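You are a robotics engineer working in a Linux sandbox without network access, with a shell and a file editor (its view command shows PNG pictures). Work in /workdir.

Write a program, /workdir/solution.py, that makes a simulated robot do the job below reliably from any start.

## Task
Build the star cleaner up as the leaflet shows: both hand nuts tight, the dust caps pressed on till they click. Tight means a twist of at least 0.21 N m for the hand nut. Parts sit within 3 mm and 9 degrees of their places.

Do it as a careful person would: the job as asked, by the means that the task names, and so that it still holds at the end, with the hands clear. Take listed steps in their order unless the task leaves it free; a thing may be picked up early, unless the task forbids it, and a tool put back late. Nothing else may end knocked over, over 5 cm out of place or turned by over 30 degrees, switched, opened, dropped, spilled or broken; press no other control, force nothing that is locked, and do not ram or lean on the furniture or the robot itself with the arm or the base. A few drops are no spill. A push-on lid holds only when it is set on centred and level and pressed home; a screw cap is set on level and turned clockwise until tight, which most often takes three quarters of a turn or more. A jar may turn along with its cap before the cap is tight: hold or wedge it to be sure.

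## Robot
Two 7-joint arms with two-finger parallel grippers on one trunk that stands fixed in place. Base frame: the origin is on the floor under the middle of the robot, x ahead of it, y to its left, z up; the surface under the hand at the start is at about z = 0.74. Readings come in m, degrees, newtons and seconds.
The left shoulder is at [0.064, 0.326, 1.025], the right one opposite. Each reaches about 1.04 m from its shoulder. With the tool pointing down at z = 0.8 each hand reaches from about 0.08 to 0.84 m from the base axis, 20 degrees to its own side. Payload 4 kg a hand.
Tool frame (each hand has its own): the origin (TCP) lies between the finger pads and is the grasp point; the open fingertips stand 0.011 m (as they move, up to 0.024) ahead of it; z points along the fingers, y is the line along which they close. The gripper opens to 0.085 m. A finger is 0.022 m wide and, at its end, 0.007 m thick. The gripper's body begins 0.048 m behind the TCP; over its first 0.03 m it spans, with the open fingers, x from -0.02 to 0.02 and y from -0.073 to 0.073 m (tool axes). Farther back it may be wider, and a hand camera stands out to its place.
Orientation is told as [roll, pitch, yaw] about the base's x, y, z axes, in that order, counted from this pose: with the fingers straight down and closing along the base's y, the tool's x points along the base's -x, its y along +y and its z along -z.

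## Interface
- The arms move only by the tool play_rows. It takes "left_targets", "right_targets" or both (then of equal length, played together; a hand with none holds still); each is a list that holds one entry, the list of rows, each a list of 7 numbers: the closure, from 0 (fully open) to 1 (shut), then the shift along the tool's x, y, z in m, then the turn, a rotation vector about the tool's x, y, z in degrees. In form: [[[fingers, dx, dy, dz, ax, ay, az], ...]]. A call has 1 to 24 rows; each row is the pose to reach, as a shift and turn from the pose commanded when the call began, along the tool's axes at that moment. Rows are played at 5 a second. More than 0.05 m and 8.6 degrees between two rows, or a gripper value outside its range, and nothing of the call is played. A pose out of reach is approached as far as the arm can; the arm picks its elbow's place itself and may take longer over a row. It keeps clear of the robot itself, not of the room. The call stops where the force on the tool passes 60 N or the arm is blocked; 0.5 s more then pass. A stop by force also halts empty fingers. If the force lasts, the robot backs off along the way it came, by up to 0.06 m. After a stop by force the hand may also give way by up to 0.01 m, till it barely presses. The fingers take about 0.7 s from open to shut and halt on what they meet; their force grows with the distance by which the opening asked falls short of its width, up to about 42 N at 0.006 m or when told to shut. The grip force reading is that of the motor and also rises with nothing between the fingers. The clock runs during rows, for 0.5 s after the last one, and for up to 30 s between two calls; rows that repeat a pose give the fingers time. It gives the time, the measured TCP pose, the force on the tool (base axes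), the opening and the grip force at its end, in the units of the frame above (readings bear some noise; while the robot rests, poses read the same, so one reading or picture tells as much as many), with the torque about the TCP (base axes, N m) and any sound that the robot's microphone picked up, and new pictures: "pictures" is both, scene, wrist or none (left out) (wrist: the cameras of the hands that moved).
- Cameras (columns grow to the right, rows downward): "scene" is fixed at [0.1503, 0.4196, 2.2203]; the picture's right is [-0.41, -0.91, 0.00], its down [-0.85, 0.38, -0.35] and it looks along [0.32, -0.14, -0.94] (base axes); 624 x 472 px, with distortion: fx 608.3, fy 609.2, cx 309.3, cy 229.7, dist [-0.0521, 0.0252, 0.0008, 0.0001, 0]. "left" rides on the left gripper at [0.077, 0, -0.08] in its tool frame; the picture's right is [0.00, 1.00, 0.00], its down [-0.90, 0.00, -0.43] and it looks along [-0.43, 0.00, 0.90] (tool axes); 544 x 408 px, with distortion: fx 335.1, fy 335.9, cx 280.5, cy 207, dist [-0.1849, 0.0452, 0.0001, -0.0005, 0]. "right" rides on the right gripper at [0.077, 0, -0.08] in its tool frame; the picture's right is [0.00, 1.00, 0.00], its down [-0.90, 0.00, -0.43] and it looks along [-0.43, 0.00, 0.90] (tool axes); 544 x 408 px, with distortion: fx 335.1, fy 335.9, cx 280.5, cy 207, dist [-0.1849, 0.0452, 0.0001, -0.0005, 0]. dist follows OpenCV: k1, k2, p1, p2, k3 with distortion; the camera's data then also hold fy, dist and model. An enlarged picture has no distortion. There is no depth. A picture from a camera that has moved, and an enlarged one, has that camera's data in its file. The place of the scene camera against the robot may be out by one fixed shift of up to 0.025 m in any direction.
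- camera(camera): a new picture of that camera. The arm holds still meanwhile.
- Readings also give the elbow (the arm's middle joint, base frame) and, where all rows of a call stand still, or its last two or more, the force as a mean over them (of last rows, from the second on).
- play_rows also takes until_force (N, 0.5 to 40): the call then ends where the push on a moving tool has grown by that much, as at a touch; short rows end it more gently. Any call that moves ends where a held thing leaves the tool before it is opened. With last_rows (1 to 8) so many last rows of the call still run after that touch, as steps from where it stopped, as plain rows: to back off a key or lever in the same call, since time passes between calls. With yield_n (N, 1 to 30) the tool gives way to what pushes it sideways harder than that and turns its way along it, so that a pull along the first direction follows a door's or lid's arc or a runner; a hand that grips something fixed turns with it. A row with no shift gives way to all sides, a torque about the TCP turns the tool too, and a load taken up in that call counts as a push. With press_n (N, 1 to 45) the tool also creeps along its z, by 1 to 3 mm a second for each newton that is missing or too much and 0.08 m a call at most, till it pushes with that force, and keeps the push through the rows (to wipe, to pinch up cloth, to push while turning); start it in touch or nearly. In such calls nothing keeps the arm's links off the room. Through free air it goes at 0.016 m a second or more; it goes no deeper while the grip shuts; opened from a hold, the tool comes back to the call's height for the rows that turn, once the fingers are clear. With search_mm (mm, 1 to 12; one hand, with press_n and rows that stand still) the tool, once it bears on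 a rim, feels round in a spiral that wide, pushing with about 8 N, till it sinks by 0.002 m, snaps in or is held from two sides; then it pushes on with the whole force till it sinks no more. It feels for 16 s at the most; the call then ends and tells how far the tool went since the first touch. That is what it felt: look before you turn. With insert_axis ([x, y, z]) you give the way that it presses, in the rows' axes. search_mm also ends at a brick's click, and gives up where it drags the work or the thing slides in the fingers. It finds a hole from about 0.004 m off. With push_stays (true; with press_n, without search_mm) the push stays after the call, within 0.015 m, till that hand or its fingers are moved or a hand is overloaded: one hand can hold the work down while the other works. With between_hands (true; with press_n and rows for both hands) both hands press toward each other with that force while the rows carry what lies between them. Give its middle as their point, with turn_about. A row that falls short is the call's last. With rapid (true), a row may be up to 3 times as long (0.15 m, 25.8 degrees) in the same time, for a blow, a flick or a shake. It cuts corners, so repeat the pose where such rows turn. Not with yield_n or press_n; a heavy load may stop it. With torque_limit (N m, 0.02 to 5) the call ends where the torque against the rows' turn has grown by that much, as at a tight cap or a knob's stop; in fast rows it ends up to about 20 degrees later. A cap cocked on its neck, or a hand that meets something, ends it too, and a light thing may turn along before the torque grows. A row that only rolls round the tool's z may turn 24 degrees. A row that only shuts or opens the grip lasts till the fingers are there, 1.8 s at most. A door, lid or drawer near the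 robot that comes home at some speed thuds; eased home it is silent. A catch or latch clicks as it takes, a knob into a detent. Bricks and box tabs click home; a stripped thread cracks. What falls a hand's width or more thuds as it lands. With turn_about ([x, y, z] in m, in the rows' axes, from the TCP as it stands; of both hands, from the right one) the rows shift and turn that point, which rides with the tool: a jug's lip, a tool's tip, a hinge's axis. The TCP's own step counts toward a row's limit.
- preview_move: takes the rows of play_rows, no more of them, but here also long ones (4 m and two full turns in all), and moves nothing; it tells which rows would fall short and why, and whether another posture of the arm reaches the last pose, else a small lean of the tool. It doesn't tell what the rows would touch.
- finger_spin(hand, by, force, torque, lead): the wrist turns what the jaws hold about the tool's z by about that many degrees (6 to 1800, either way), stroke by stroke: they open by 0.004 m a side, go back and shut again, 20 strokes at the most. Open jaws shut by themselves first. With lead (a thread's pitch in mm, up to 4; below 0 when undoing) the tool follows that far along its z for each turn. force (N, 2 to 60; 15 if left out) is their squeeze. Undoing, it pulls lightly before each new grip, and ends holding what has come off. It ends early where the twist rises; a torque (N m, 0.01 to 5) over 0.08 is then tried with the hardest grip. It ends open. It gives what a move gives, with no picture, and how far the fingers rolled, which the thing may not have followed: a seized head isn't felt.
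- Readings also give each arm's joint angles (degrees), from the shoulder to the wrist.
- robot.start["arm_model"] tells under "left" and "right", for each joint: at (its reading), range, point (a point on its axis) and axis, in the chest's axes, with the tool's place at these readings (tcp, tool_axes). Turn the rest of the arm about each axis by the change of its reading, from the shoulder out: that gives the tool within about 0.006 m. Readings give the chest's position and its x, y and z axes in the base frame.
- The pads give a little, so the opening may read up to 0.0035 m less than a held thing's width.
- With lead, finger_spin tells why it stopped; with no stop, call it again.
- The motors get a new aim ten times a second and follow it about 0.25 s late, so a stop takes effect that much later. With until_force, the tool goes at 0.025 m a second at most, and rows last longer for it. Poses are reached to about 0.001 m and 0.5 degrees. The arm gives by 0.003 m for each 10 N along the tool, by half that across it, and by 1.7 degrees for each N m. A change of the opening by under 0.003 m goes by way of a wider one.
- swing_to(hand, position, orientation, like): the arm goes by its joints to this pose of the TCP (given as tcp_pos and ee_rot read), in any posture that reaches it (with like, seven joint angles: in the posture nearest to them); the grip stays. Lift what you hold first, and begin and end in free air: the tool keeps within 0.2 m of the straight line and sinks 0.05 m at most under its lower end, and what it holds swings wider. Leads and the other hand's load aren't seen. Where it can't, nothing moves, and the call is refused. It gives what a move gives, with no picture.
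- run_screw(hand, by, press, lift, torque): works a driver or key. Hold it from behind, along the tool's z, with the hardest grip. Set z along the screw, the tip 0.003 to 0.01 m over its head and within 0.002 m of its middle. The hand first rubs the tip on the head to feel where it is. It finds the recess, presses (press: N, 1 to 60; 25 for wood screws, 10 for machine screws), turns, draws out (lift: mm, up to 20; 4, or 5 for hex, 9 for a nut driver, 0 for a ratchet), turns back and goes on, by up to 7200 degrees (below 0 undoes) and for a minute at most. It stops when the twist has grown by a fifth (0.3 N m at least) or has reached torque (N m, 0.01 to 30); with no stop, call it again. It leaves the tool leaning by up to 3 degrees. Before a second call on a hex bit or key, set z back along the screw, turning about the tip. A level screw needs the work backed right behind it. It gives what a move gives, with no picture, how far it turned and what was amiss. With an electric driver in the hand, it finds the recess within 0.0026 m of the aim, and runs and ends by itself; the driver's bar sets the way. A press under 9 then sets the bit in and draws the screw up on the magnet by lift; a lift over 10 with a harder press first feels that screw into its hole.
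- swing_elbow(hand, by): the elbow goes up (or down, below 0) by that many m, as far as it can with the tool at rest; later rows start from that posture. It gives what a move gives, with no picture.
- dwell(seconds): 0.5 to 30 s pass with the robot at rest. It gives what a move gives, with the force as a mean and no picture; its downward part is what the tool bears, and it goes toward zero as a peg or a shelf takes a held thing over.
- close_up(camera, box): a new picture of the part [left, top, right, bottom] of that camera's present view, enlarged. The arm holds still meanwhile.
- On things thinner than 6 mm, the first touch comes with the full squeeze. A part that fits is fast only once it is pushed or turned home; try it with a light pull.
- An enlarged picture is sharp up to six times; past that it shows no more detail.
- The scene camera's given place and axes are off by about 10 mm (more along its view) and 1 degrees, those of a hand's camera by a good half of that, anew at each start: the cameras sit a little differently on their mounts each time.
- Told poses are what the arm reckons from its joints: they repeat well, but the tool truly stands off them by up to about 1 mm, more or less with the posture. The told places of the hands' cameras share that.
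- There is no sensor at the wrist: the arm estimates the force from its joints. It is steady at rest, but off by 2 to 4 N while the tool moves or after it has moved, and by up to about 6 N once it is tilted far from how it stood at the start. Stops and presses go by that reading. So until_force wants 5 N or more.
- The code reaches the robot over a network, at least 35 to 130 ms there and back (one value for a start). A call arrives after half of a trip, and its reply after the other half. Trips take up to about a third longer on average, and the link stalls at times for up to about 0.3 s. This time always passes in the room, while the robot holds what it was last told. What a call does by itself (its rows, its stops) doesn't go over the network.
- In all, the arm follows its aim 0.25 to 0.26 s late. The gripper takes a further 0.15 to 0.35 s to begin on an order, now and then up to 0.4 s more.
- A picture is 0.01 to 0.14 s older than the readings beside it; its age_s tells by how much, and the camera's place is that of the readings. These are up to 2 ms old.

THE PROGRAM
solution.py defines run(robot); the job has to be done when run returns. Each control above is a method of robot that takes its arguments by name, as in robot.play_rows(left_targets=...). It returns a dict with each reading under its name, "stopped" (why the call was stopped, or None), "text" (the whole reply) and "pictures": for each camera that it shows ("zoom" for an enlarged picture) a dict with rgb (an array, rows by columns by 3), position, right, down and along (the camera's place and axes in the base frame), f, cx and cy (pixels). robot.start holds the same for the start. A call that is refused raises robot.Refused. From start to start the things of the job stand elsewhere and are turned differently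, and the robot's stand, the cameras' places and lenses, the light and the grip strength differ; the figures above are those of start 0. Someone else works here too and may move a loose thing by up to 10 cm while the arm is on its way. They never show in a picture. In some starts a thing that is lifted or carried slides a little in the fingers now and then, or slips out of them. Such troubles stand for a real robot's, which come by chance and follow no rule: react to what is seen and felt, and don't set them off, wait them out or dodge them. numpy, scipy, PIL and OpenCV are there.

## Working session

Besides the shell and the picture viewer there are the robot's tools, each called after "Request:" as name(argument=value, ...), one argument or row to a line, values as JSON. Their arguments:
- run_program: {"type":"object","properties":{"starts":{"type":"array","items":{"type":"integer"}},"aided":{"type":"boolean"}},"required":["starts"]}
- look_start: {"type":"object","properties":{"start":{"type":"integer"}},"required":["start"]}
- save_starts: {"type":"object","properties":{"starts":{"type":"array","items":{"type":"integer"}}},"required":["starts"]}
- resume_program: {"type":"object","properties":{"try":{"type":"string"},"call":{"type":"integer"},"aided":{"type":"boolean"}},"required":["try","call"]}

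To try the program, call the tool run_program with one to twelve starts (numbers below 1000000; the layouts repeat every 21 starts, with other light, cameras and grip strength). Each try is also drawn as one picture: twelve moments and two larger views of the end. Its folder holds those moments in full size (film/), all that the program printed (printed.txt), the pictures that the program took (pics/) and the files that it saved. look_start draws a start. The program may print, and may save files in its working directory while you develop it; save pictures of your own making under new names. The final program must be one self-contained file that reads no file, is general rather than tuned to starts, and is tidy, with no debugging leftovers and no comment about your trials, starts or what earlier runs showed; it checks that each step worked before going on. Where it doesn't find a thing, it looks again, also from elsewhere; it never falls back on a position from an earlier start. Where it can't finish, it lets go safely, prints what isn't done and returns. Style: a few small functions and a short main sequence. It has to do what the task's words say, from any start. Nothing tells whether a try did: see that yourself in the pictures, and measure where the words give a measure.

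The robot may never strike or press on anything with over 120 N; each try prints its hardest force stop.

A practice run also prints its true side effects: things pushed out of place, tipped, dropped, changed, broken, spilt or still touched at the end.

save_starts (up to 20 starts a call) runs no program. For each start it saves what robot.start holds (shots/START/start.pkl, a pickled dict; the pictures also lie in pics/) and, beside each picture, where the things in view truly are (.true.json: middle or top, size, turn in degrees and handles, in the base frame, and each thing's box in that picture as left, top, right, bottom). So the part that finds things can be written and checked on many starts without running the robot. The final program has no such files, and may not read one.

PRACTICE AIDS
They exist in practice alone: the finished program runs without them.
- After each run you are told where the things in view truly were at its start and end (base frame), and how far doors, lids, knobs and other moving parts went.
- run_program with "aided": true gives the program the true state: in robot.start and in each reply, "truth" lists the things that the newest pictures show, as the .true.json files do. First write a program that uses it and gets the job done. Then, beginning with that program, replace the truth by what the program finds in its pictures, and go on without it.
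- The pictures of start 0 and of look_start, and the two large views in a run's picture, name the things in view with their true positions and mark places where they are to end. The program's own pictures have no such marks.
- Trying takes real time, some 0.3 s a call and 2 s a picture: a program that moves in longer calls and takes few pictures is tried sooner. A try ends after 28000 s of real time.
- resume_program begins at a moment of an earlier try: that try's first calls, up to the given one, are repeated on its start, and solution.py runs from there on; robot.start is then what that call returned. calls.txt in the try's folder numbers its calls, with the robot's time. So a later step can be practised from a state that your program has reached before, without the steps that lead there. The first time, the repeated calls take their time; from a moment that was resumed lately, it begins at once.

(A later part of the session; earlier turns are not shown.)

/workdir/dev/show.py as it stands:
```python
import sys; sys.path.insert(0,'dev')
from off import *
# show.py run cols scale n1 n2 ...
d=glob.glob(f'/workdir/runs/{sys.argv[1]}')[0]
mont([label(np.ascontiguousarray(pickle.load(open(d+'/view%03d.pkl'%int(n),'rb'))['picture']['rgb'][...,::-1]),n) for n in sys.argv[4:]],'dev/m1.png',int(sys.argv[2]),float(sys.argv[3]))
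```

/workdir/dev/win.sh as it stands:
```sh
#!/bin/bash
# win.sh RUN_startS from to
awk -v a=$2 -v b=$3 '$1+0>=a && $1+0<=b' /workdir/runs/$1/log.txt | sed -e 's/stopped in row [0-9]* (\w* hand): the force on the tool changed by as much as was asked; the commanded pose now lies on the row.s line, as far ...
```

```bash
cd /workdir; cat > dev/ev.sh <<'E'
#!/bin/bash
# ev.sh RUN_startS [from] [to]: the events of a run
awk -v a=${2:-0} -v b=${3:-99999} '$1+0>=a && $1+0<=b' /workdir/runs/$1/log.txt | grep -E "DROP|Setback|> recover|< examine|set_right|> take|> mount|Not fin|Trace|cpu|rake|< free" | sed -e 's/ star wheel//g; s/spacer //g; s/bridge //g; s/hand nut/nut/g; s/dust cap/cap/g; s/  */ /g; s/\(\.[0-9][0-9][0-9]\)[0-9]*/\1/g' | cut -c1-${4:-170}
E
chmod +x dev/ev.sh; dev/ev.sh 021_start44 | tail -28; echo; dev/ev.sh 021_start45 | tail -62
```

```text
 197.8 > take G(right ring[0.782, 0.021, 0.74, 0.0] q0.94 yaw 210 lean 15 room 0.016 sh [0. 0. 0.] sc 0.016)
 206.1 < free_place ring[0.56, -0.080, 0.74, 386.480] q1.00
 215.0 > mount orange 0.033 0.78
 226.8 > take G(left orange[0.549, 0.263, 0.74, 1.201] q0.98 yaw 181 lean 0 room 0.016 sh [0. 0. 0.] sc 0.019)
 240.3 DROP orange [-0.000 0.034 0.199] lean 12 17 17
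 250.0 Setback: the orange is not in its place.
 250.0 > recover orange [ 0.674 0.013 0.779 89.986]
 306.3 > mount orange 0.033 0.78
 347.3 > take G(left orange[0.538, 0.096, 0.74, 0.44] q0.99 yaw 180 lean 0 room 0.016 sh [0. 0. 0.] sc 0.019)
 371.3 > mount ring -0.033 0.78
 385.2 > take G(right ring[0.728, -0.215, 0.74, 0.0] q0.89 yaw 195 lean 0 room 0.016 sh [0. 0. 0.] sc 0.019)
 398.3 DROP ring [-0.000 -0.032 0.202] lean 30 13 13
 406.9 Setback: the ring is not in its place.
 406.9 > recover ring [ 0.673 -0.053 0.780 89.916]
 481.9 < examine ring tilt 0[0.413, -0.012, 0.740, 0.0] q0.96
 495.4 < examine ring tilt 0[0.704, -0.070, 0.779, 0.0] q0.99
 495.4 > set_right ring tilt 0[0.704, -0.070, 0.779, 0.0] q0.99
 495.4 Not finished: a ring has fallen where the fingers cannot get at it. Not yet in place: ring, blue, ring, orange, ring, blue, ring, orange, ring, blue, ring, bar, nu
 506.5 cpu 144.475

1199.7 > take G(right ring[0.396, -0.145, 0.74, 0.0] q0.94 yaw 210 lean 0 room 0.016 sh [0. 0. 0.] sc 0.020)
1223.0 > mount orange 0.033 0.808
1227.1 > take G(right orange[0.488, 0.162, 0.74, -17.687] q0.99 yaw 222 lean 0 room 0.016 sh [0. 0. 0.] sc 0.019)
1239.9 DROP orange [-0.050 0.086 0.209] lean 30 11 15
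1243.2 Setback: the orange slipped out of the fingers.
1243.2 > recover orange [0.623 0.017 0.949 0. ]
1305.3 < examine orange tilt 12[0.589, 0.216, 0.734, 34.896] q0.88
1305.3 > set_right orange tilt 12[0.589, 0.216, 0.734, 34.896] q0.88
1305.3 > take G(left orange tilt 12[0.589, 0.216, 0.74, 34.896] q0.88 yaw 155 lean 0 room 0.016 sh [0. 0. 0.001] sc 0.019) -0.012 0.01
1349.1 Setback: the fingers did not close on the orange.
1349.1 > recover orange [ 0.589 0.216 0.74 34.896 ]
1361.9 < examine orange tilt 12[0.597, 0.222, 0.733, 34.377] q0.88
1361.9 > set_right orange tilt 12[0.597, 0.222, 0.733, 34.377] q0.88
1361.9 > take G(left orange tilt 12[0.597, 0.222, 0.74, 34.377] q0.88 yaw 155 lean 0 room 0.016 sh [0. 0. 0.001] sc 0.018) -0.012 0.01
1406.5 Setback: the fingers did not close on the orange.
1413.5 > recover orange [ 0.597 0.222 0.74 34.377]
1426.0 < examine orange tilt 12[0.601, 0.225, 0.733, 34.233] q0.87
1426.0 > set_right orange tilt 12[0.601, 0.225, 0.733, 34.233] q0.87
1426.0 > take G(left orange tilt 12[0.601, 0.225, 0.74, 34.233] q0.87 yaw 214 lean 0 room 0.016 sh [0. 0. 0.001] sc 0.018) -0.012 0.01
1468.5 Setback: the fingers did not close on the orange.
1468.5 > recover orange [ 0.601 0.225 0.74 34.233]
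1481.7 < examine orange tilt 12[0.605, 0.224, 0.734, 34.377] q0.88
1481.7 > set_right orange tilt 12[0.605, 0.224, 0.734, 34.377] q0.88
1481.7 > take G(left orange tilt 12[0.605, 0.224, 0.74, 34.377] q0.88 yaw 155 lean 0 room 0.016 sh [0. 0. 0.001] sc 0.019) -0.012 0.01
1525.0 Setback: the fingers did not close on the orange.
1525.0 > recover orange [ 0.605 0.224 0.74 34.377]
1537.8 < examine orange tilt 12[0.606, 0.216, 0.734, 34.377] q0.88
1537.8 > set_right orange tilt 12[0.606, 0.216, 0.734, 34.377] q0.88
1537.8 > take G(left orange tilt 12[0.606, 0.216, 0.74, 34.377] q0.88 yaw 155 lean 0 room 0.016 sh [0. 0. 0.001] sc 0.019) -0.012 0.01
1581.3 Setback: the fingers did not close on the orange.
1581.3 > recover orange [ 0.606 0.216 0.74 34.377]
1594.0 < examine orange tilt 12[0.607, 0.209, 0.734, 33.456] q0.88
1594.0 > set_right orange tilt 12[0.607, 0.209, 0.734, 33.456] q0.88
1594.0 > take G(left orange tilt 12[0.607, 0.209, 0.74, 33.456] q0.88 yaw 154 lean 0 room 0.016 sh [0. 0. 0.001] sc 0.019) -0.012 0.01
1637.4 Setback: the fingers did not close on the orange.
1643.8 > recover orange [ 0.607 0.209 0.74 33.456 ]
1656.1 < examine orange tilt 12[0.609, 0.204, 0.734, 33.456] q0.87
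1656.1 > set_right orange tilt 12[0.609, 0.204, 0.734, 33.456] q0.87
1656.1 > take G(left orange tilt 12[0.609, 0.204, 0.74, 33.456] q0.87 yaw 154 lean 0 room 0.016 sh [0. 0. 0.001] sc 0.019) -0.012 0.01
1699.6 Setback: the fingers did not close on the orange.
1699.6 > recover orange [ 0.609 0.204 0.74 33.456 ]
1712.3 < examine orange tilt 12[0.612, 0.199, 0.734, 33.456] q0.88
1712.3 > set_right orange tilt 12[0.612, 0.199, 0.734, 33.456] q0.88
1712.3 > take G(left orange tilt 12[0.612, 0.199, 0.74, 33.456] q0.88 yaw 154 lean 0 room 0.016 sh [0. 0. 0.001] sc 0.019) -0.012 0.01
1753.1 Setback: the fingers did not close on the orange.
1753.1 > recover orange [ 0.612 0.199 0.74 33.456 ]
1765.8 < examine orange tilt 12[0.620, 0.204, 0.733, 33.456] q0.89
1765.8 > set_right orange tilt 12[0.620, 0.204, 0.733, 33.456] q0.89
1765.8 > take G(left orange tilt 12[0.620, 0.204, 0.74, 33.456] q0.89 yaw 154 lean 0 room 0.016 sh [0. 0. 0.001] sc 0.019) -0.012 0.01
1809.2 Setback: the fingers did not close on the orange.
1809.2 > recover orange [ 0.620 0.204 0.74 33.456 ]
1822.1 < examine orange tilt 12[0.625, 0.211, 0.734, 32.16] q0.87
1822.1 > set_right orange tilt 12[0.625, 0.211, 0.734, 32.16] q0.87
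1822.1 > take G(left orange tilt 12[0.625, 0.211, 0.74, 32.16] q0.87 yaw 153 lean 0 room 0.016 sh [0. 0. 0.001] sc 0.019) -0.012 0.01
1864.8 Setback: the fingers did not close on the orange.
1871.5 > recover orange [ 0.625 0.211 0.74 32.16 ]
1884.2 < examine orange tilt 12[0.626, 0.204, 0.733, 32.937] q0.88
1884.2 > set_right orange tilt 12[0.626, 0.204, 0.733, 32.937] q0.88
1884.2 > take G(left orange tilt 12[0.626, 0.204, 0.74, 32.937] q0.88 yaw 153 lean 0 room 0.016 sh [0. 0. 0.001] sc 0.019) -0.012 0.01
1927.6 Setback: the fingers did not close on the orange.
1927.6 Not finished: the fingers did not close on the orange. Not yet in place: orange, ring, blue, ring, orange, ring, blue, ring, bar, nut, nut, cap, cap
1934.7 cpu 894.827
```

```bash
cd /workdir && dev/win.sh 021_start45 1243 1365 260; dev/ev.sh 021_start45 0 1199 | head -70
```

```text
1243.2 Setback: the orange slipped out of the fingers.
1243.2 > recover orange 
1253.7 view 157 overlook left [0.562 0.036 1.045] [ 0. 25. 150.] 
1258.8 view 158 overlook left [0.345 0.295 1.046] [ 0. 25. 173.] 
1261.6 view 159 overlook left [0.353 0.074 1.045] [ -0. 25. 139.] 
1265.0 view 160 overlook left [0.667 0.066 1.044] [ 0. 25. 156.] 
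1267.9 view 161 overlook left [0.664 0.293 1.045] [ -0. 25. 176.] 
1274.3 view 162 overlook right [ 0.346 -0.204 1.045] [ 0. 25. -156.] 
1277.2 view 163 overlook right [ 0.346 -0.419 1.044] [ -0. 25. 163.] 
1280.7 view 164 overlook right [ 0.665 -0.424 1.045] [ -0. 25. 171.] 
1283.7 view 165 overlook right [ 0.665 -0.196 1.045] [ 0. 25. -168.] 
1299.9 view 166 close_ups left [0.508 0.1 1.044] [ 0. 25. 153.] 
1299.9 view 167 close_ups left [0.508 0.1 1.044] [ 0. 25. 153.] 
1302.6 view 168 close_ups left [0.388 0.26 1.045] [ 0. 25. 168.] 
1302.6 view 169 close_ups left [0.388 0.26 1.045] [ 0. 25. 168.] 
1305.3 view 170 close_ups left [0.563 0.356 1.045] [ 0. 25. -177.] 
1305.3 view 171 close_ups left [0.563 0.356 1.045] [ 0. 25. -177.] 
1305.3 > examine [3] orange 
1305.3 < examine orange tilt 12[0.5897, 0.2164, 0.7349, 34.896] q0.88
1305.3 > set_right orange tilt 12[0.5897, 0.2164, 0.7349, 34.896] q0.88
1305.3 > take G(left orange tilt 12[0.5897, 0.2164, 0.74, 34.896] q0.88 yaw 155 lean 0 room 0.016 sh [0. 0. 0.001] sc 0.0194) -0.012 0.01
1345.8 play left False {} [] aim [0.5899 0.2165 0.7647] at [0.5935 0.2133 0.7776] [-1.2, -2.3, 22.3] 0.0 
1349.1 play left False {} [] aim [0.5897 0.2164 0.8138] at [0.586 0.219 0.7998] [0.4, 0.9, 0.1] 0.0737 
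1349.1 Setback: the fingers did not close on the orange.
1349.1 > recover orange 
1352.7 view 172 overlook left [0.525 0.225 1.045] [ -0. 25. 167.] 
1356.5 view 173 close_ups left [0.518 0.104 1.045] [ 0. 25. 154.] 
1356.5 view 174 close_ups left [0.518 0.104 1.045] [ 0. 25. 154.] 
1359.2 view 175 close_ups left [0.395 0.263 1.045] [ 0. 25. 169.] 
1359.2 view 176 close_ups left [0.395 0.263 1.045] [ 0. 25. 169.] 
1361.9 view 177 close_ups left [0.569 0.362 1.044] [ 0. 25. -177.] 
1361.9 view 178 close_ups left [0.569 0.362 1.044] [ 0. 25. -177.] 
1361.9 > examine [3] orange 
1361.9 < examine orange tilt 12[0.5972, 0.2228, 0.7338, 34.3776] q0.88
1361.9 > set_right orange tilt 12[0.5972, 0.2228, 0.7338, 34.3776] q0.88
1361.9 > take G(left orange tilt 12[0.5972, 0.2228, 0.74, 34.3776] q0.88 yaw 155 lean 0 room 0.016 sh [0. 0. 0.001] sc 0.0189) -0.012 0.01
 199.7 > take G(right ring[0.772, -0.079, 0.74, 0.0] q0.94 yaw 195 lean 6 room 0.016 sh [0. 0. 0.] sc 0.018)
 207.4 < free_place ring[0.56, -0.249, 0.74, 354.178] q1.00
 216.4 > mount orange 0.033 0.78
 221.9 > take G(right orange[0.449, 0.005, 0.74, -21.819] q0.99 yaw 218 lean 0 room 0.016 sh [0. 0. 0.] sc 0.019)
 234.0 DROP orange [-0.074 0.047 0.209] lean 12 8 12
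 237.2 Setback: the orange slipped out of the fingers.
 237.2 > recover orange [ 0.598 -0.022 0.949 0. ]
 255.3 < examine orange tilt 12[0.589, 0.096, 0.735, 276.062] q0.92
 255.3 > set_right orange tilt 12[0.589, 0.096, 0.735, 276.062] q0.92
 255.3 > take G(right orange tilt 12[0.589, 0.096, 0.74, 276.062] q0.92 yaw 276 lean 0 room 0.016 sh [0. 0. 0.001] sc 0.018) -0.012 0.01
 305.9 Setback: the fingers did not close on the orange.
 305.9 > recover orange [ 0.589 0.096 0.74 276.062]
 325.9 < examine orange tilt 12[0.587, 0.097, 0.734, 276.062] q0.92
 325.9 > set_right orange tilt 12[0.587, 0.097, 0.734, 276.062] q0.92
 325.9 > take G(left orange tilt 12[0.587, 0.097, 0.74, 276.062] q0.92 yaw 156 lean 3 room 0.016 sh [0. 0. 0.001] sc 0.018) -0.012 0.01
 368.5 Setback: the fingers did not close on the orange.
 376.6 > recover orange [ 0.587 0.097 0.74 276.062]
 389.8 < examine orange tilt 12[0.591, 0.096, 0.734, 274.377] q0.95
 389.8 > set_right orange tilt 12[0.591, 0.096, 0.734, 274.377] q0.95
 389.8 > take G(right orange tilt 12[0.591, 0.096, 0.74, 274.377] q0.95 yaw 274 lean 0 room 0.016 sh [0. 0. 0.001] sc 0.018) -0.012 0.01
 439.3 Setback: the fingers did not close on the orange.
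 439.3 > recover orange [ 0.591 0.096 0.74 274.377]
 459.1 < examine orange tilt 12[0.591, 0.097, 0.734, 275.673] q0.95
 459.1 > set_right orange tilt 12[0.591, 0.097, 0.734, 275.673] q0.95
 459.1 > take G(left orange tilt 12[0.591, 0.097, 0.74, 275.673] q0.95 yaw 155 lean 3 room 0.016 sh [0. 0. 0.001] sc 0.018) -0.012 0.01
 502.4 Setback: the fingers did not close on the orange.
 502.4 > recover orange [ 0.591 0.097 0.74 275.673]
 515.4 < examine orange tilt 12[0.595, 0.095, 0.734, 276.062] q0.93
 515.4 > set_right orange tilt 12[0.595, 0.095, 0.734, 276.062] q0.93
 515.4 > take G(right orange tilt 12[0.595, 0.095, 0.74, 276.062] q0.93 yaw 276 lean 0 room 0.016 sh [0. 0. 0.001] sc 0.018) -0.012 0.01
 564.4 Setback: the fingers did not close on the orange.
 564.4 > recover orange [ 0.595 0.095 0.74 276.062]
 585.6 < examine orange tilt 12[0.595, 0.097, 0.734, 276.062] q0.93
 585.6 > set_right orange tilt 12[0.595, 0.097, 0.734, 276.062] q0.93
 585.6 > take G(right orange tilt 12[0.595, 0.097, 0.74, 276.062] q0.93 yaw 276 lean 0 room 0.016 sh [0. 0. 0.001] sc 0.018) -0.012 0.01
 635.4 Setback: the fingers did not close on the orange.
 645.2 > recover orange [ 0.595 0.097 0.74 276.062]
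 658.1 < examine orange tilt 12[0.589, 0.098, 0.734, 273.24] q0.90
 658.1 > set_right orange tilt 12[0.589, 0.098, 0.734, 273.24] q0.90
 658.1 > take G(right orange tilt 12[0.589, 0.098, 0.74, 273.24] q0.90 yaw 273 lean 0 room 0.016 sh [0. 0. 0.001] sc 0.018) -0.012 0.01
 708.4 Setback: the fingers did not close on the orange.
 708.4 > recover orange [ 0.589 0.098 0.74 273.24 ]
 728.5 < examine orange tilt 12[0.587, 0.099, 0.734, 273.326] q0.91
 728.5 > set_right orange tilt 12[0.587, 0.099, 0.734, 273.326] q0.91
 728.5 > take G(left orange tilt 12[0.587, 0.099, 0.74, 273.326] q0.91 yaw 153 lean 3 room 0.016 sh [0. 0. 0.001] sc 0.018) -0.012 0.01
 771.3 Setback: the fingers did not close on the orange.
 771.3 > recover orange [ 0.587 0.099 0.74 273.326]
 784.0 < examine orange tilt 12[0.590, 0.098, 0.734, 272.073] q0.93
 784.0 > set_right orange tilt 12[0.590, 0.098, 0.734, 272.073] q0.93
 784.0 > take G(right orange tilt 12[0.590, 0.098, 0.74, 272.073] q0.93 yaw 272 lean 0 room 0.016 sh [0. 0. 0.001] sc 0.018) -0.012 0.01
 833.2 Setback: the fingers did not close on the orange.
 833.2 > recover orange [ 0.590 0.098 0.74 272.073]
 854.0 < examine orange tilt 12[0.584, 0.099, 0.733, 270.0] q0.87
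 854.0 > set_right orange tilt 12[0.584, 0.099, 0.733, 270.0] q0.87
 854.0 > take G(left orange tilt 12[0.584, 0.099, 0.74, 270.0] q0.87 yaw 149 lean 3 room 0.016 sh [0. 0. 0.001] sc 0.018) -0.012 0.01
 897.0 Setback: the fingers did not close on the orange.
 905.5 > recover orange [ 0.584 0.099 0.74 270. ]
 918.5 < examine orange tilt 0[0.588, 0.097, 0.74, -1.166] q0.99
 918.5 > mount orange 0.033 0.78
 959.1 > take G(right orange[0.588, 0.098, 0.74, -0.643] q0.99 yaw 179 lean 0 room 0.016 sh [0. 0. 0.] sc 0.019)
 983.2 > mount ring -0.033 0.78
 988.0 > take G(right ring[0.560, -0.248, 0.74, 0.0] q0.94 yaw 195 lean 0 room 0.016 sh [0. 0. 0.] sc 0.019)
 998.0 DROP ring [-0.045 -0.091 0.202] lean 0 8 13
1001.0 Setback: the ring slipped out of the fingers.
1001.0 > recover ring [ 0.627 -0.160 0.942 0. ]
1078.2 < examine ring tilt 0[0.628, -0.152, 0.778, 0.0] q0.75
1078.2 > set_right ring tilt 0[0.628, -0.152, 0.778, 0.0] q0.75
1078.2 > take G(right ring tilt 0[0.628, -0.152, 0.778, 0.0] q0.75 yaw 195 lean 3 room 0.016 sh [0. 0. 0.] sc 0.010) -0.012 0.01
1092.7 < free_place ring[0.56, -0.249, 0.74, 354.178] q1.00
1100.2 < set_right ring[0.56, -0.249, 0.74, 354.178] q1.00
```

```bash
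cd /workdir && dev/ev.sh 021_start47 | grep -v "> take\|< free" | cut -c1-120 | tail -64
```

```text
 223.8 > mount orange 0.033 0.78
 257.7 > mount ring -0.033 0.78
 274.9 DROP ring [-0.001 -0.033 0.201] lean 0 12 13
 279.6 > mount blue -0.033 0.794
 309.7 > mount ring 0.033 0.794
 339.9 > mount orange 0.033 0.808
 371.6 > mount ring -0.033 0.808
 400.7 > mount blue -0.033 0.822
 418.1 DROP blue [-0.044 -0.067 0.208] lean 12 13 16
 421.6 Setback: the blue slipped out of the fingers.
 421.6 > recover blue [0.631 0.212 0.949 0. ]
 515.7 < examine blue tilt 12[0.531, 0.229, 0.741, 108.6] q0.96
 515.7 > set_right blue tilt 12[0.531, 0.229, 0.741, 108.6] q0.96
 558.0 Setback: the fingers did not close on the blue.
 558.0 > recover blue [ 0.531 0.229 0.741 108.6 ]
 615.4 < examine blue tilt 12[0.543, 0.227, 0.742, 87.537] q0.94
 615.4 > set_right blue tilt 12[0.543, 0.227, 0.742, 87.537] q0.94
 654.8 Setback: the fingers did not close on the blue.
 661.5 > recover blue [ 0.543 0.227 0.742 87.537]
 718.7 < examine blue tilt 12[0.543, 0.226, 0.740, 88.056] q0.99
 718.7 > set_right blue tilt 12[0.543, 0.226, 0.740, 88.056] q0.99
 758.2 Setback: the fingers did not close on the blue.
 758.2 > recover blue [ 0.543 0.226 0.740 88.056 ]
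 815.2 < examine blue tilt 12[0.541, 0.229, 0.733, 28.833] q0.90
 815.2 > set_right blue tilt 12[0.541, 0.229, 0.733, 28.833] q0.90
 858.2 Setback: the fingers did not close on the blue.
 858.2 > recover blue [ 0.541 0.229 0.74 28.833]
 920.7 < examine blue tilt 12[0.549, 0.240, 0.733, 21.777] q0.88
 920.7 > set_right blue tilt 12[0.549, 0.240, 0.733, 21.777] q0.88
 963.7 Setback: the fingers did not close on the blue.
 963.7 > recover blue [ 0.549 0.240 0.74 21.777]
1027.2 < examine blue tilt 12[0.552, 0.242, 0.733, 21.0] q0.88
1027.2 > set_right blue tilt 12[0.552, 0.242, 0.733, 21.0] q0.88
1070.3 Setback: the fingers did not close on the blue.
1078.6 > recover blue [ 0.552 0.242 0.74 21. ]
1140.0 < examine blue tilt 12[0.554, 0.244, 0.733, 22.296] q0.89
1140.0 > set_right blue tilt 12[0.554, 0.244, 0.733, 22.296] q0.89
1184.5 Setback: the fingers did not close on the blue.
1184.5 > recover blue [ 0.554 0.244 0.74 22.296 ]
1245.6 < examine blue tilt 12[0.556, 0.243, 0.734, 23.462] q0.89
1245.6 > set_right blue tilt 12[0.556, 0.243, 0.734, 23.462] q0.89
1289.3 Setback: the fingers did not close on the blue.
1289.3 > recover blue [ 0.556 0.243 0.74 23.462]
1346.1 < examine blue tilt 0[0.558, 0.241, 0.74, -7.166] q0.99
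1346.1 > mount blue -0.033 0.822
1380.5 Setback: the blue is not where it was.
1380.5 > recover blue [ 0.558 0.241 0.74 -7.166]
1395.6 < examine blue tilt 0[0.558, 0.241, 0.74, -7.166] q0.99
1395.6 > mount blue -0.033 0.822
1430.0 Setback: the blue is not where it was.
1437.2 > recover blue [ 0.558 0.241 0.74 -7.166]
1450.3 < examine blue tilt 0[0.558, 0.241, 0.741, -7.166] q0.99
1450.3 > mount blue -0.033 0.822
1484.5 Setback: the blue is not where it was.
1484.5 Not finished: the blue is not where it was. Not yet in place: blue, ring, orange, ring, blue, ring, bar, nut, nut
1491.4 cpu 587.429
```

```bash
cd /workdir && dev/ev.sh 021_start48 | grep -v "> take\|< free" | cut -c1-110 | tail -75; echo;  dev/ev.sh 021_start43 | grep -v "> take\|< free\|> recover" | cut -c1-110 | tail -90
```

```text
 525.7 > set_right orange tilt 12[0.591, 0.014, 0.734, 28.056] q0.97
 567.4 Setback: the fingers did not close on the orange.
 574.4 > recover orange [ 0.591 0.014 0.74 28.056 ]
 588.9 < examine orange tilt 0[0.590, 0.012, 0.740, -2.462] q0.99
 588.9 > mount orange 0.033 0.78
 655.1 > mount ring -0.033 0.78
 683.1 > mount blue -0.033 0.794
 699.0 DROP blue [-0.013 -0.123 0.197] lean 0 10 18
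 702.2 Setback: the blue slipped out of the fingers.
 702.2 > recover blue [ 0.659 -0.242 0.937 0. ]
 716.1 < examine blue tilt 0[0.610, -0.356, 0.74, 8.073] q0.99
 716.1 > mount blue -0.033 0.794
 774.7 > mount ring 0.033 0.794
 790.6 DROP ring [ 0.059 -0.059 0.162] lean 0 8 17
 793.6 Setback: the ring slipped out of the fingers.
 793.6 > recover ring [ 0.732 -0.178 0.902 0. ]
 806.5 < examine ring tilt 0[0.809, -0.162, 0.74, 0.0] q0.93
 806.5 > mount ring 0.033 0.794
 837.2 > mount orange 0.033 0.808
 864.5 > mount ring -0.033 0.808
 892.1 > mount blue -0.033 0.822
 909.5 DROP blue [-0.127 -0.090 0.094] lean 12 16 18
 913.2 Setback: the blue slipped out of the fingers.
 913.2 > recover blue [ 0.545 -0.209 0.834 0. ]
 966.3 < examine blue tilt 0[0.434, -0.258, 0.741, -25.233] q0.99
 966.3 > mount blue -0.033 0.822
1024.5 > mount ring 0.033 0.822
1040.9 DROP ring [-0.050 0.053 0.202] lean 0 13 16
1044.1 Setback: the ring slipped out of the fingers.
1044.1 > recover ring [ 0.622 -0.065 0.942 0. ]
1062.4 < examine ring tilt 0[0.398, 0.021, 0.741, 0.0] q0.97
1062.4 > mount ring 0.033 0.822
1099.1 > mount orange 0.033 0.836
1160.4 > mount ring -0.033 0.836
1195.5 DROP ring [-0.000 -0.032 0.213] lean 30 14 15
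1203.8 Setback: the ring is not in its place.
1203.8 > recover ring [ 0.673 -0.151 0.835 90.083]
1382.7 > mount ring -0.033 0.836
1429.7 > mount blue -0.033 0.850
1443.6 DROP blue [-0.057 -0.002 0.197] lean 0 6 10
1446.8 Setback: the blue slipped out of the fingers.
1446.8 > recover blue [ 0.616 -0.120 0.937 0. ]
1459.7 < examine blue tilt 0[0.509, -0.082, 0.74, 11.544] q0.99
1459.7 > mount blue -0.033 0.850
1551.6 Setback: the blue does not go on.
1560.2 > recover blue [ 0.52 -0.158 0.74 20.712]
1573.0 < examine blue tilt 0[0.519, -0.158, 0.74, 19.833] q0.99
1573.0 > mount blue -0.033 0.850
1663.5 Setback: the blue does not go on.
1670.7 Setback: the blue slipped out of the fingers.
1670.7 > recover blue [ 0.519 -0.158 0.798 0. ]
1683.8 < examine blue tilt 0[0.539, -0.149, 0.74, 19.833] q0.99
1683.8 > mount blue -0.033 0.850
1774.9 Setback: the blue does not go on.
1783.3 > recover blue [ 0.52 -0.158 0.74 320.331]
1795.7 < examine blue tilt 0[0.520, -0.158, 0.74, 21.0] q0.99
1795.7 > mount blue -0.033 0.850
1883.4 Setback: the blue does not go on.
1891.8 > recover blue [ 0.52 -0.158 0.74 20.642]
1904.2 < examine blue tilt 0[0.518, -0.158, 0.74, 19.833] q0.99
1904.2 > mount blue -0.033 0.850
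1994.8 Setback: the blue does not go on.
2009.5 > recover blue [ 0.52 -0.158 0.74 20.573]
2021.9 < examine blue tilt 0[0.520, -0.158, 0.74, 19.833] q0.99
2021.9 > mount blue -0.033 0.850
2113.0 Setback: the blue does not go on.
2121.4 > recover blue [ 0.52 -0.158 0.74 20.435]
2134.2 < examine blue tilt 0[0.520, -0.158, 0.74, 19.833] q0.99
2134.2 > mount blue -0.033 0.850
2211.9 > mount ring 0.033 0.850
2211.9 > recover ring
2403.7 > recover ring
2601.3 > recover ring
2764.1 Not finished: no ring was found. Not yet in place: ring, bar, nut, nut, cap, cap
2772.8 cpu 850.825

 979.6 Setback: the blue is not where it was.
 992.8 < examine blue tilt 0[0.749, -0.150, 0.741, -3.6] q0.92
 992.8 > mount blue -0.033 0.822
1051.7 > mount ring 0.033 0.822
1110.4 DROP ring [-0.041 -0.024 0.202] lean 0 7 11
1113.4 Setback: the ring slipped out of the fingers.
1138.5 < examine ring tilt 0[0.304, 0.127, 0.739, 0.0] q0.95
1138.5 > mount ring 0.033 0.822
1171.0 > mount orange 0.033 0.836
1214.1 > mount ring -0.033 0.836
1238.0 DROP ring [-0.084 -0.008 0.152] lean 0 8 15
1241.0 Setback: the ring slipped out of the fingers.
1402.7 > mount ring -0.033 0.836
1449.0 > mount blue -0.033 0.850
1459.9 Setback: the fingers did not close on the blue.
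1473.2 < examine blue tilt 0[0.560, -0.033, 0.74, -1.166] q0.98
1473.2 > mount blue -0.033 0.850
1528.0 > mount ring 0.033 0.850
1575.2 < examine ring tilt 0[0.597, -0.010, 0.740, 0.0] q0.94
1625.4 DROP ring [-0.032 0.023 0.214] lean 30 6 9
1628.6 Setback: the ring slipped out of the fingers.
1642.1 < examine ring tilt 0[0.528, 0.005, 0.74, 0.0] q0.97
1642.1 > mount ring 0.033 0.850
1669.9 > mount bar 0 0.866
1676.5 > rake bar[0.881, 0.324, 0.74, -70.834] q0.81
1748.8 DROP bar [-0.012 0.020 0.202] lean 0 11 13
1756.9 Setback: the bar is not in its place.
1793.4 > mount bar 0 0.866
1823.1 > mount nut 0.1 0.878
2076.1 > mount nut -0.1 0.878
2115.6 DROP nut [ 0.023 -0.136 0.201] lean 0 9 14
2118.6 Setback: the nut slipped out of the fingers.
2169.1 < examine nut tilt 90[0.685, -0.325, 0.739, 29.4] q0.80
2169.1 > set_right nut tilt 90[0.685, -0.325, 0.739, 29.4] q0.80
2190.3 < set_right nut tilt 90[0.68, -0.318, 0.74, 61.040] q1.00
2237.8 < examine nut tilt 90[0.68, -0.317, 0.739, 61.166] q0.80
2237.8 > set_right nut tilt 90[0.68, -0.317, 0.739, 61.166] q0.80
2265.4 < set_right nut[0.68, -0.318, 0.74, 181.040] q1.00
2278.1 < examine nut tilt 0[0.678, -0.317, 0.74, -22.334] q0.88
2278.1 > mount nut -0.1 0.878
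2500.0 > mount cap 0.033 0.878
2550.6 DROP cap [0.000 0.031 0.203] lean 30 12 12
2553.5 Setback: the cap slipped out of the fingers.
2601.1 < examine cap tilt 0[0.670, -0.020, 0.874, 0.0] q1.00
2601.1 > set_right cap tilt 0[0.670, -0.020, 0.874, 0.0] q1.00
2631.9 < set_right cap[0.56, -0.018, 0.74, 115.104] q1.00
2651.7 < examine cap tilt 0[0.559, -0.016, 0.736, 0.0] q1.00
2651.7 > mount cap 0.033 0.878
2687.5 > mount cap -0.033 0.878
2730.2 DROP cap [ 0.000 -0.032 0.214] lean 30 15 16
2733.3 Setback: the cap slipped out of the fingers.
2786.4 < examine cap tilt 90[0.855, 0.293, 0.740, 51.0] q0.87
2786.4 > set_right cap tilt 90[0.855, 0.293, 0.740, 51.0] q0.87
2807.4 < set_right cap tilt 90[0.76, 0.281, 0.74, 56.016] q1.00
2820.0 < examine cap tilt 90[0.760, 0.280, 0.741, 57.062] q0.88
2820.0 > set_right cap tilt 90[0.760, 0.280, 0.741, 57.062] q0.88
2847.1 < set_right cap[0.76, 0.281, 0.74, 176.016] q1.00
2859.7 < examine cap tilt 90[0.751, 0.282, 0.740, 1.296] q0.81
2859.7 > set_right cap tilt 90[0.751, 0.282, 0.740, 1.296] q0.81
2881.8 < set_right cap tilt 90[0.76, 0.281, 0.74, 56.016] q1.00
2894.4 < examine cap tilt 90[0.760, 0.280, 0.740, 55.896] q0.94
2894.4 > set_right cap tilt 90[0.760, 0.280, 0.740, 55.896] q0.94
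2904.2 Setback: the left arm did not get through.
2930.5 < examine cap tilt 90[0.760, 0.281, 0.740, 57.062] q0.92
2930.5 > set_right cap tilt 90[0.760, 0.281, 0.740, 57.062] q0.92
2940.1 Setback: the left arm did not get through.
2985.2 < examine cap tilt 90[0.759, 0.281, 0.740, 55.896] q0.94
2985.2 > set_right cap tilt 90[0.759, 0.281, 0.740, 55.896] q0.94
3011.8 < set_right cap[0.76, 0.281, 0.74, 176.016] q1.00
3025.1 < examine cap tilt 90[0.751, 0.281, 0.740, -5.4] q0.77
3025.1 > set_right cap tilt 90[0.751, 0.281, 0.740, -5.4] q0.77
3047.0 < set_right cap tilt 90[0.76, 0.281, 0.74, 56.016] q1.00
3059.8 < examine cap tilt 90[0.76, 0.282, 0.74, 54.6] q0.90
3059.8 > set_right cap tilt 90[0.76, 0.282, 0.74, 54.6] q0.90
3069.3 Setback: the left arm did not get through.
3095.3 < examine cap tilt 90[0.759, 0.282, 0.740, 54.6] q0.90
3095.3 > set_right cap tilt 90[0.759, 0.282, 0.740, 54.6] q0.90
3104.6 Setback: the left arm did not get through.
3130.7 < examine cap tilt 90[0.76, 0.282, 0.740, 55.766] q0.89
3130.7 > set_right cap tilt 90[0.76, 0.282, 0.740, 55.766] q0.89
3140.1 Setback: the left arm did not get through.
3165.9 < examine cap tilt 90[0.76, 0.282, 0.740, 55.766] q0.90
3165.9 > set_right cap tilt 90[0.76, 0.282, 0.740, 55.766] q0.90
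3175.6 Setback: the left arm did not get through.
3208.7 < examine cap tilt 90[0.759, 0.282, 0.741, 55.766] q0.90
3208.7 > set_right cap tilt 90[0.759, 0.282, 0.741, 55.766] q0.90
3236.5 < set_right cap[0.76, 0.281, 0.74, 176.016] q1.00
3249.5 < examine cap tilt 0[0.761, 0.279, 0.737, 0.0] q1.00
3249.5 > mount cap -0.033 0.878
3321.5 cpu 526.528
```

```bash
cd /workdir && dev/win.sh 021_start48 1190 1560 200 | grep -v "overlook\|close_ups" | sed -e 's/play right False .*aim/P/' | head -70; dev/win.sh 021_start43 2894 2905 420
```

```text
1190.1 < pick G(right ring[0.5797, 0.1424, 0.74, 0.0] q0.90 yaw 225 lean 0 room 0.016 sh [0. 0. 0.] sc 0.0199)
1195.5 DROP ring [-0.0004 -0.0329 0.2135] lean 30 14 15
1200.5 view 148 look_down right [ 0.674 -0.151 0.948] [ -0. 0. -90.] 
1200.5 find_seated [0. 0.5 5.1 0. ] 0.37
1202.1 view 149 look_down right [ 0.703 -0.152 0.947] [ -0. 0. -90.] 
1202.1 find_seated [-0.2 -0.7 -6.2 0. ] 0.34
1203.8 view 150 look_down right [ 0.643 -0.151 0.948] [ 0. 0. -90.] 
1203.8 find_seated [-0.8 0.1 4.3 0. ] 0.28
1203.8 Setback: the ring is not in its place.
1203.8 > recover ring 
1258.5 > examine [2] ring 
1277.3 > examine [2] ring 
1287.1 > examine [3] ring 
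1302.7 > examine [1] ring 
1311.5 > examine [2] ring 
1322.7 > examine [3] ring 
1335.5 > examine [2] ring 
1353.4 > examine [3] ring 
1366.4 > examine [3] ring 
1382.7 > examine [3] ring 
1382.7 > mount ring -0.033 0.8360000000000001
1382.7 > pick G(right ring[0.8096, -0.1624, 0.74, 0.0] q0.96 yaw 180 lean 12 room 0.016 sh [0. 0. 0.] sc 0.0140) True
1390.6 view 214 look_again right [ 0.806 -0.161 0.849] [ -0. 12. -180.] 
1390.6 > take G(right ring[0.8099, -0.1621, 0.74, 0.0] q0.96 yaw 180 lean 12 room 0.016 sh [0. 0. 0.] sc 0.0142)
1398.7 < pick G(right ring[0.8099, -0.1621, 0.74, 0.0] q0.96 yaw 180 lean 12 room 0.016 sh [0. 0. 0.] sc 0.0142)
1406.2 > pick G(right ring[0.76, -0.3186, 0.74, 0.9326] q1.00 yaw 181 lean 0 room 0.016 sh [0. 0. 0.] sc 0.0200)
1408.2 view 215 look_again right [ 0.76 -0.318 0.847] [ 0. 0. -179.] 
1408.2 > take G(right ring[0.7586, -0.3177, 0.74, 0.0] q0.91 yaw 180 lean 0 room 0.016 sh [0. 0. 0.] sc 0.0200)
1415.9 < pick G(right ring[0.7586, -0.3177, 0.74, 0.0] q0.91 yaw 180 lean 0 room 0.016 sh [0. 0. 0.] sc 0.0200)
1419.7 view 216 check_grasp right [ 0.673 -0.152 0.931] [ 0. 0. -90.] 
1419.7 check_grasp [-1. 1.2 1.6 0. ] 0.88
1429.7 view 217 look_down right [ 0.673 -0.151 0.946] [ -0. 0. -90.] 
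1429.7 find_seated [0.1 1.2 0.4 0. ] 0.83
1429.7 > mount blue -0.033 0.8500000000000001
1429.7 > pick G(right blue[0.5396, -0.0794, 0.74, 21.3298] q0.96 yaw 261 lean 0 room 0.016 sh [0. 0. 0.] sc 0.0187)
1433.1 view 218 look_again right [ 0.54 -0.079 0.842] [ 0. -0. -99.] 
1433.1 > take G(right blue[0.5397, -0.0793, 0.74, 21.3706] q0.98 yaw 261 lean 0 room 0.016 sh [0. 0. 0.] sc 0.0187)
1441.6 < pick G(right blue[0.5397, -0.0793, 0.74, 21.3706] q0.98 yaw 261 lean 0 room 0.016 sh [0. 0. 0.] sc 0.0187)
1443.6 DROP blue [-0.057 -0.0021 0.1978] lean 0 6 10
1446.8 Setback: the blue slipped out of the fingers.
1446.8 > recover blue 
1459.7 > examine [3] blue 
1459.7 < examine blue tilt 0[0.5095, -0.0824, 0.74, 11.544] q0.99
1459.7 > mount blue -0.033 0.8500000000000001
1459.7 > pick G(right blue[0.5095, -0.0824, 0.74, 11.544] q1.00 yaw 192 lean 0 room 0.016 sh [0. 0. 0.] sc 0.0196)
1493.9 view 226 look_again right [ 0.51 -0.082 0.843] [ 0. -0. -168.] 
1493.9 > take G(right blue[0.5097, -0.0824, 0.74, 11.1714] q1.00 yaw 191 lean 0 room 0.016 sh [0. 0. 0.] sc 0.0196)
1502.7 < pick G(right blue[0.5097, -0.0824, 0.74, 11.1714] q1.00 yaw 191 lean 0 room 0.016 sh [0. 0. 0.] sc 0.0196)
1506.5 view 227 check_grasp right [ 0.673 -0.151 0.926] [ -0. 0. -90.] 
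1506.5 check_grasp [-0.7 -0.4 0.7 0.3] 0.97
1511.5 P [ 0.6739 -0.1511 0.8735] at [ 0.675 -0.1519 0.893 ] [-1.8, 0.9, -2.4] 0.0589 
1515.2 P [ 0.675 -0.1519 0.8735] at [ 0.6753 -0.1515 0.892 ] [0.5, -0.3, -0.6] 0.0593 
1518.7 P [ 0.6753 -0.1503 0.8735] at [ 0.6755 -0.1507 0.8925] [0.3, 0.2, -1.0] 0.0593 
1522.2 P [ 0.6753 -0.1527 0.8735] at [ 0.676 -0.1526 0.8915] [0.1, 0.1, -0.3] 0.0593 
1525.7 P [ 0.6763 -0.1515 0.8735] at [ 0.6762 -0.1518 0.892 ] [-0.1, 1.3, -0.5] 0.0593 
1529.3 P [ 0.6743 -0.1515 0.8735] at [ 0.6747 -0.1518 0.8918] [0.9, 1.3, 1.9] 0.0593 
1532.8 P [ 0.6753 -0.1515 0.8735] at [ 0.6754 -0.1509 0.892 ] [-0.6, -0.8, 1.5] 0.0593 
1536.5 P [ 0.6753 -0.1516 0.8735] at [ 0.6759 -0.1518 0.8919] [0.7, 0.0, 0.3] 0.0593 
1540.0 P [ 0.6753 -0.1491 0.8735] at [ 0.6749 -0.1505 0.8922] [0.0, -2.2, 0.2] 0.0593 
1543.6 P [ 0.6753 -0.1539 0.8735] at [ 0.6762 -0.1528 0.8911] [0.6, 0.3, -0.5] 0.0593 
1547.0 P [ 0.6773 -0.1515 0.8735] at [ 0.6763 -0.1521 0.8919] [-1.2, -1.6, 0.1] 0.0593 
1550.6 P [ 0.6733 -0.1515 0.8735] at [ 0.6747 -0.1509 0.8917] [1.9, -1.4, -0.1] 0.0593 
1551.6 Setback: the blue does not go on.
2894.4 view 416 close_ups left [0.705 0.416 1.045] [ -0. 25. -173.] 
2894.4 view 417 close_ups left [0.705 0.416 1.045] [ -0. 25. -173.] 
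2894.4 > examine [3] cap 
2894.4 < examine cap tilt 90[0.7602, 0.2808, 0.7409, 55.896] q0.94
2894.4 > set_right cap tilt 90[0.7602, 0.2808, 0.7409, 55.896] q0.94
2894.4 > take G(left cap tilt 90[0.7602, 0.2808, 0.7409, 55.896] q0.94 yaw 56 lean 0 room 0.016 sh [0. 0. 0.] sc 0.0170) -0.012 0.01
2902.2 play left False {} [] aim [0.7602 0.2808 0.8085] at [0.7205 0.3773 0.8085] [1.4, -0.7, 0.6] 0.0375 
2903.2 play left False {} [] aim [0.7602 0.2808 0.8085] at [0.7204 0.3776 0.809 ] [0.8, -0.1, 0.1] 0.0375 
2904.2 play left False {} [] aim [0.7602 0.2808 0.8085] at [0.7204 0.3775 0.8089] [0.3, -0.7, -0.3] 0.0375 
2904.2 Setback: the left arm did not get through.
2904.2 > recover cap 
```

```bash
cd /workdir && grep -A1 "^2902.2" runs/021_start43/log.txt | cut -c1-400 | head -2; grep "view 41[2-6] " runs/021_start43/log.txt; python3 dev/show.py 021_start48 3 1.0 148 150 217 227 151 158
```

```text
2902.2   play left False {} [] aim [0.7602 0.2808 0.8085] at [0.7205 0.3773 0.8085] [1.4, -0.7, 0.6] 0.0375 [-38.1, 88.4, -99.8, 72.6, -87.2, -81.8, 175.4]
2903.2   play left False {} [] aim [0.7602 0.2808 0.8085] at [0.7204 0.3776 0.809 ] [0.8, -0.1, 0.1] 0.0375 [-38.1, 88.3, -99.7, 72.6, -87.2, -81.8, 175.4]
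2888.8   view 412 close_ups left [0.694 0.152 1.044] [  0.  25. 164.] [-16.2, 52.8, -81.3, 68.2, -112.9, -76.1, 143.7]
2888.8   view 413 close_ups left [0.694 0.152 1.044] [  0.  25. 164.] [-16.2, 52.8, -81.3, 68.2, -112.9, -76.1, 143.7]
2891.6   view 414 close_ups left [0.552 0.294 1.045] [  0.  25. 176.] [-50.0, 42.4, -96.3, 100.1, -118.6, -70.2, 128.9]
2891.6   view 415 close_ups left [0.552 0.294 1.045] [  0.  25. 176.] [-50.0, 42.4, -96.3, 100.1, -118.6, -70.2, 128.9]
2894.4   view 416 close_ups left [0.705 0.416 1.045] [  -0.   25. -173.] [-40.3, 52.6, -82.2, 69.5, -112.8, -76.6, 142.9]
```

View /workdir/dev/m1.png

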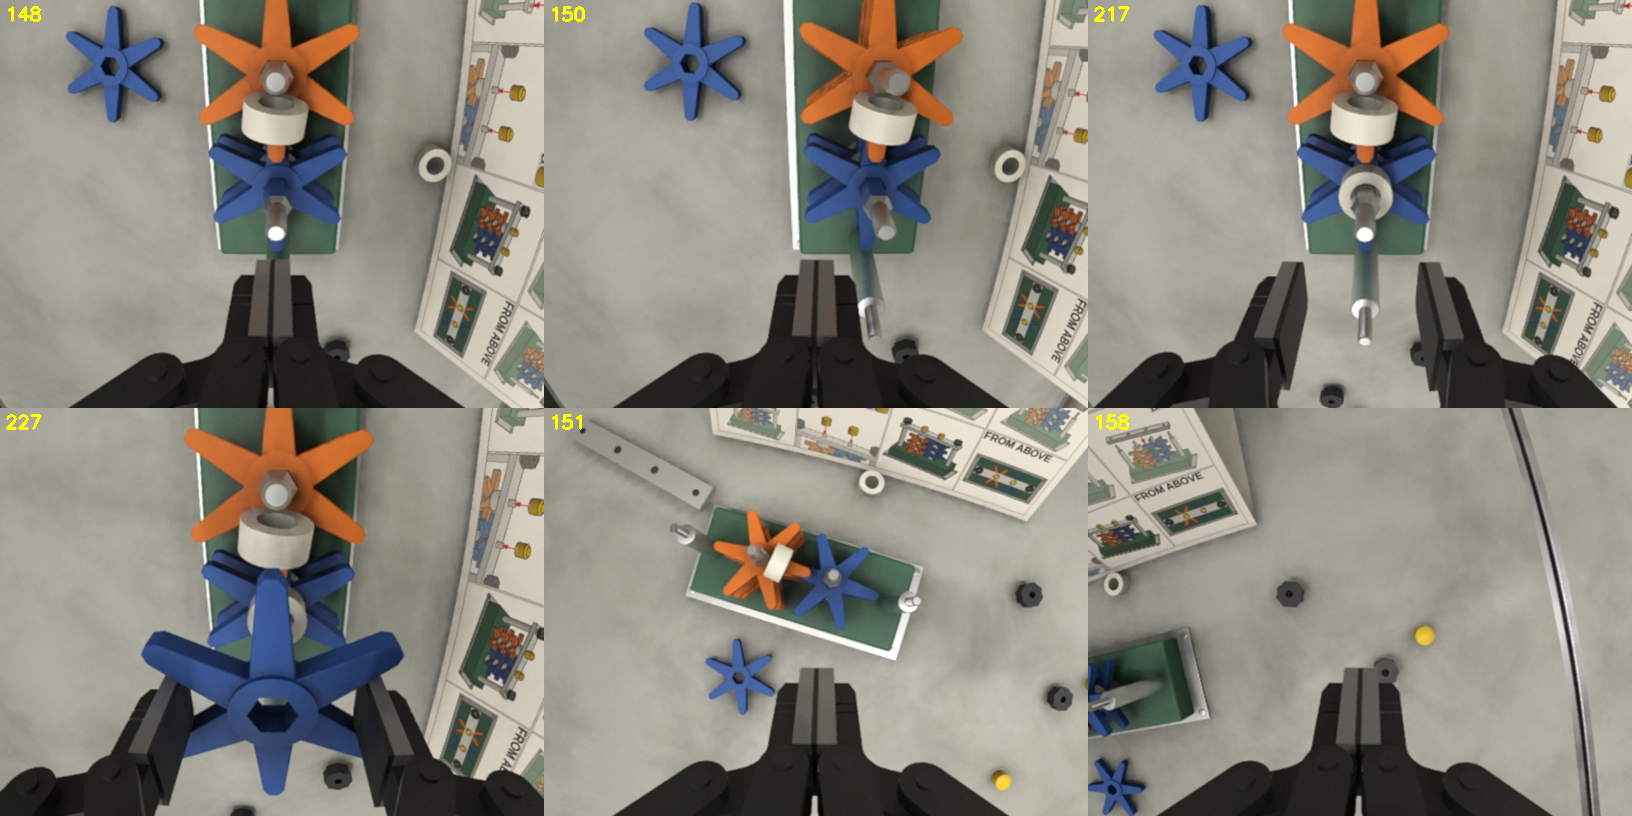

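```bash
cd /workdir && dev/win.sh 021_start43 2800 2862 230 | grep -v "> exam"; grep -h "view 39[0-9] \|view 40[0-9] " runs/021_start43/log.txt | cut -c1-140 | sed -n '1~2p'
```

```text
2807.4 < set_right cap tilt 90[0.76, 0.2813, 0.74, 56.0168] q1.00
2811.0 view 397 overlook left [0.685 0.284 1.045] [ -0. 25. 176.] 
2814.4 view 398 close_ups left [0.694 0.15 1.045] [ -0. 25. 164.] 
2814.4 view 399 close_ups left [0.694 0.15 1.045] [ -0. 25. 164.] 
2817.2 view 400 close_ups left [0.553 0.294 1.045] [ 0. 25. 176.] 
2817.2 view 401 close_ups left [0.553 0.294 1.045] [ 0. 25. 176.] 
2820.0 view 402 close_ups left [0.704 0.415 1.044] [ -0. 25. -172.] 
2820.0 view 403 close_ups left [0.704 0.415 1.044] [ -0. 25. -172.] 
2820.0 < examine cap tilt 90[0.7601, 0.2806, 0.741, 57.0624] q0.88
2820.0 > set_right cap tilt 90[0.7601, 0.2806, 0.741, 57.0624] q0.88
2820.0 > take G(left cap tilt 90[0.7601, 0.2806, 0.741, 57.0624] q0.88 yaw 57 lean 0 room 0.016 sh [0. 0. 0.] sc 0.0170) -0.012 0.01
2847.1 < set_right cap[0.76, 0.2813, 0.74, 176.0168] q1.00
2850.8 view 404 overlook left [0.684 0.283 1.045] [ -0. 25. 176.] 
2854.1 view 405 close_ups left [0.684 0.154 1.044] [ -0. 25. 164.] 
2854.1 view 406 close_ups left [0.684 0.154 1.044] [ -0. 25. 164.] 
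2856.9 view 407 close_ups left [0.543 0.298 1.045] [ -0. 25. 176.] 
2856.9 view 408 close_ups left [0.543 0.298 1.045] [ -0. 25. 176.] 
2859.7 view 409 close_ups left [0.703 0.419 1.044] [ 0. 25. -172.] 
2859.7 view 410 close_ups left [0.703 0.419 1.044] [ 0. 25. -172.] 
2859.7 < examine cap tilt 90[0.7517, 0.2825, 0.7403, 1.296] q0.81
2859.7 > set_right cap tilt 90[0.7517, 0.2825, 0.7403, 1.296] q0.81
2859.7 > take G(left cap tilt 90[0.7517, 0.2825, 0.7403, 1.296] q0.81 yaw 181 lean 0 room 0.016 sh [0. 0. 0.] sc 0.0199) -0.012 0.01
2769.5   view 390 overlook right [ 0.665 -0.148  1.045] [   0.   25. -163.] [56.2, 50.7, 90.1, 77.3, 112.2, -79.0, -138.8]
2781.4   view 392 close_ups left [0.705 0.163 1.045] [  0.  25. 166.] [9.6, 33.1, -9.0, 66.9, 6.7, 55.6, -4.1]
2784.1   view 394 close_ups left [0.646 0.302 1.044] [  0.  25. 177.] [-1.6, 21.8, -6.1, 85.2, 3.6, 47.9, -2.6]
2786.4   view 396 close_ups left [0.704 0.429 1.045] [   0.   25. -171.] [-11.2, 30.6, -3.9, 70.9, 2.7, 53.6, -1.5]
2814.4   view 398 close_ups left [0.694 0.15  1.045] [ -0.  25. 164.] [10.2, 32.1, -10.2, 68.8, 7.8, 54.8, -5.0]
2817.2   view 400 close_ups left [0.553 0.294 1.045] [  0.  25. 176.] [-2.5, 9.9, -7.7, 101.6, 2.3, 43.4, -2.1]
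2820.0   view 402 close_ups left [0.704 0.415 1.044] [  -0.   25. -172.] [-8.7, 30.1, -1.8, 71.6, 1.3, 53.3, -0.7]
2850.8   view 404 overlook left [0.684 0.283 1.045] [ -0.  25. 176.] [-32.0, 49.6, -82.1, 76.0, -114.9, -73.4, 140.1]
2854.1   view 406 close_ups left [0.684 0.154 1.044] [ -0.  25. 164.] [-17.2, 51.3, -80.4, 70.4, -114.4, -74.9, 142.6]
2856.9   view 408 close_ups left [0.543 0.298 1.045] [ -0.  25. 176.] [-52.1, 40.3, -95.7, 101.6, -120.8, -68.1, 130.0]
```

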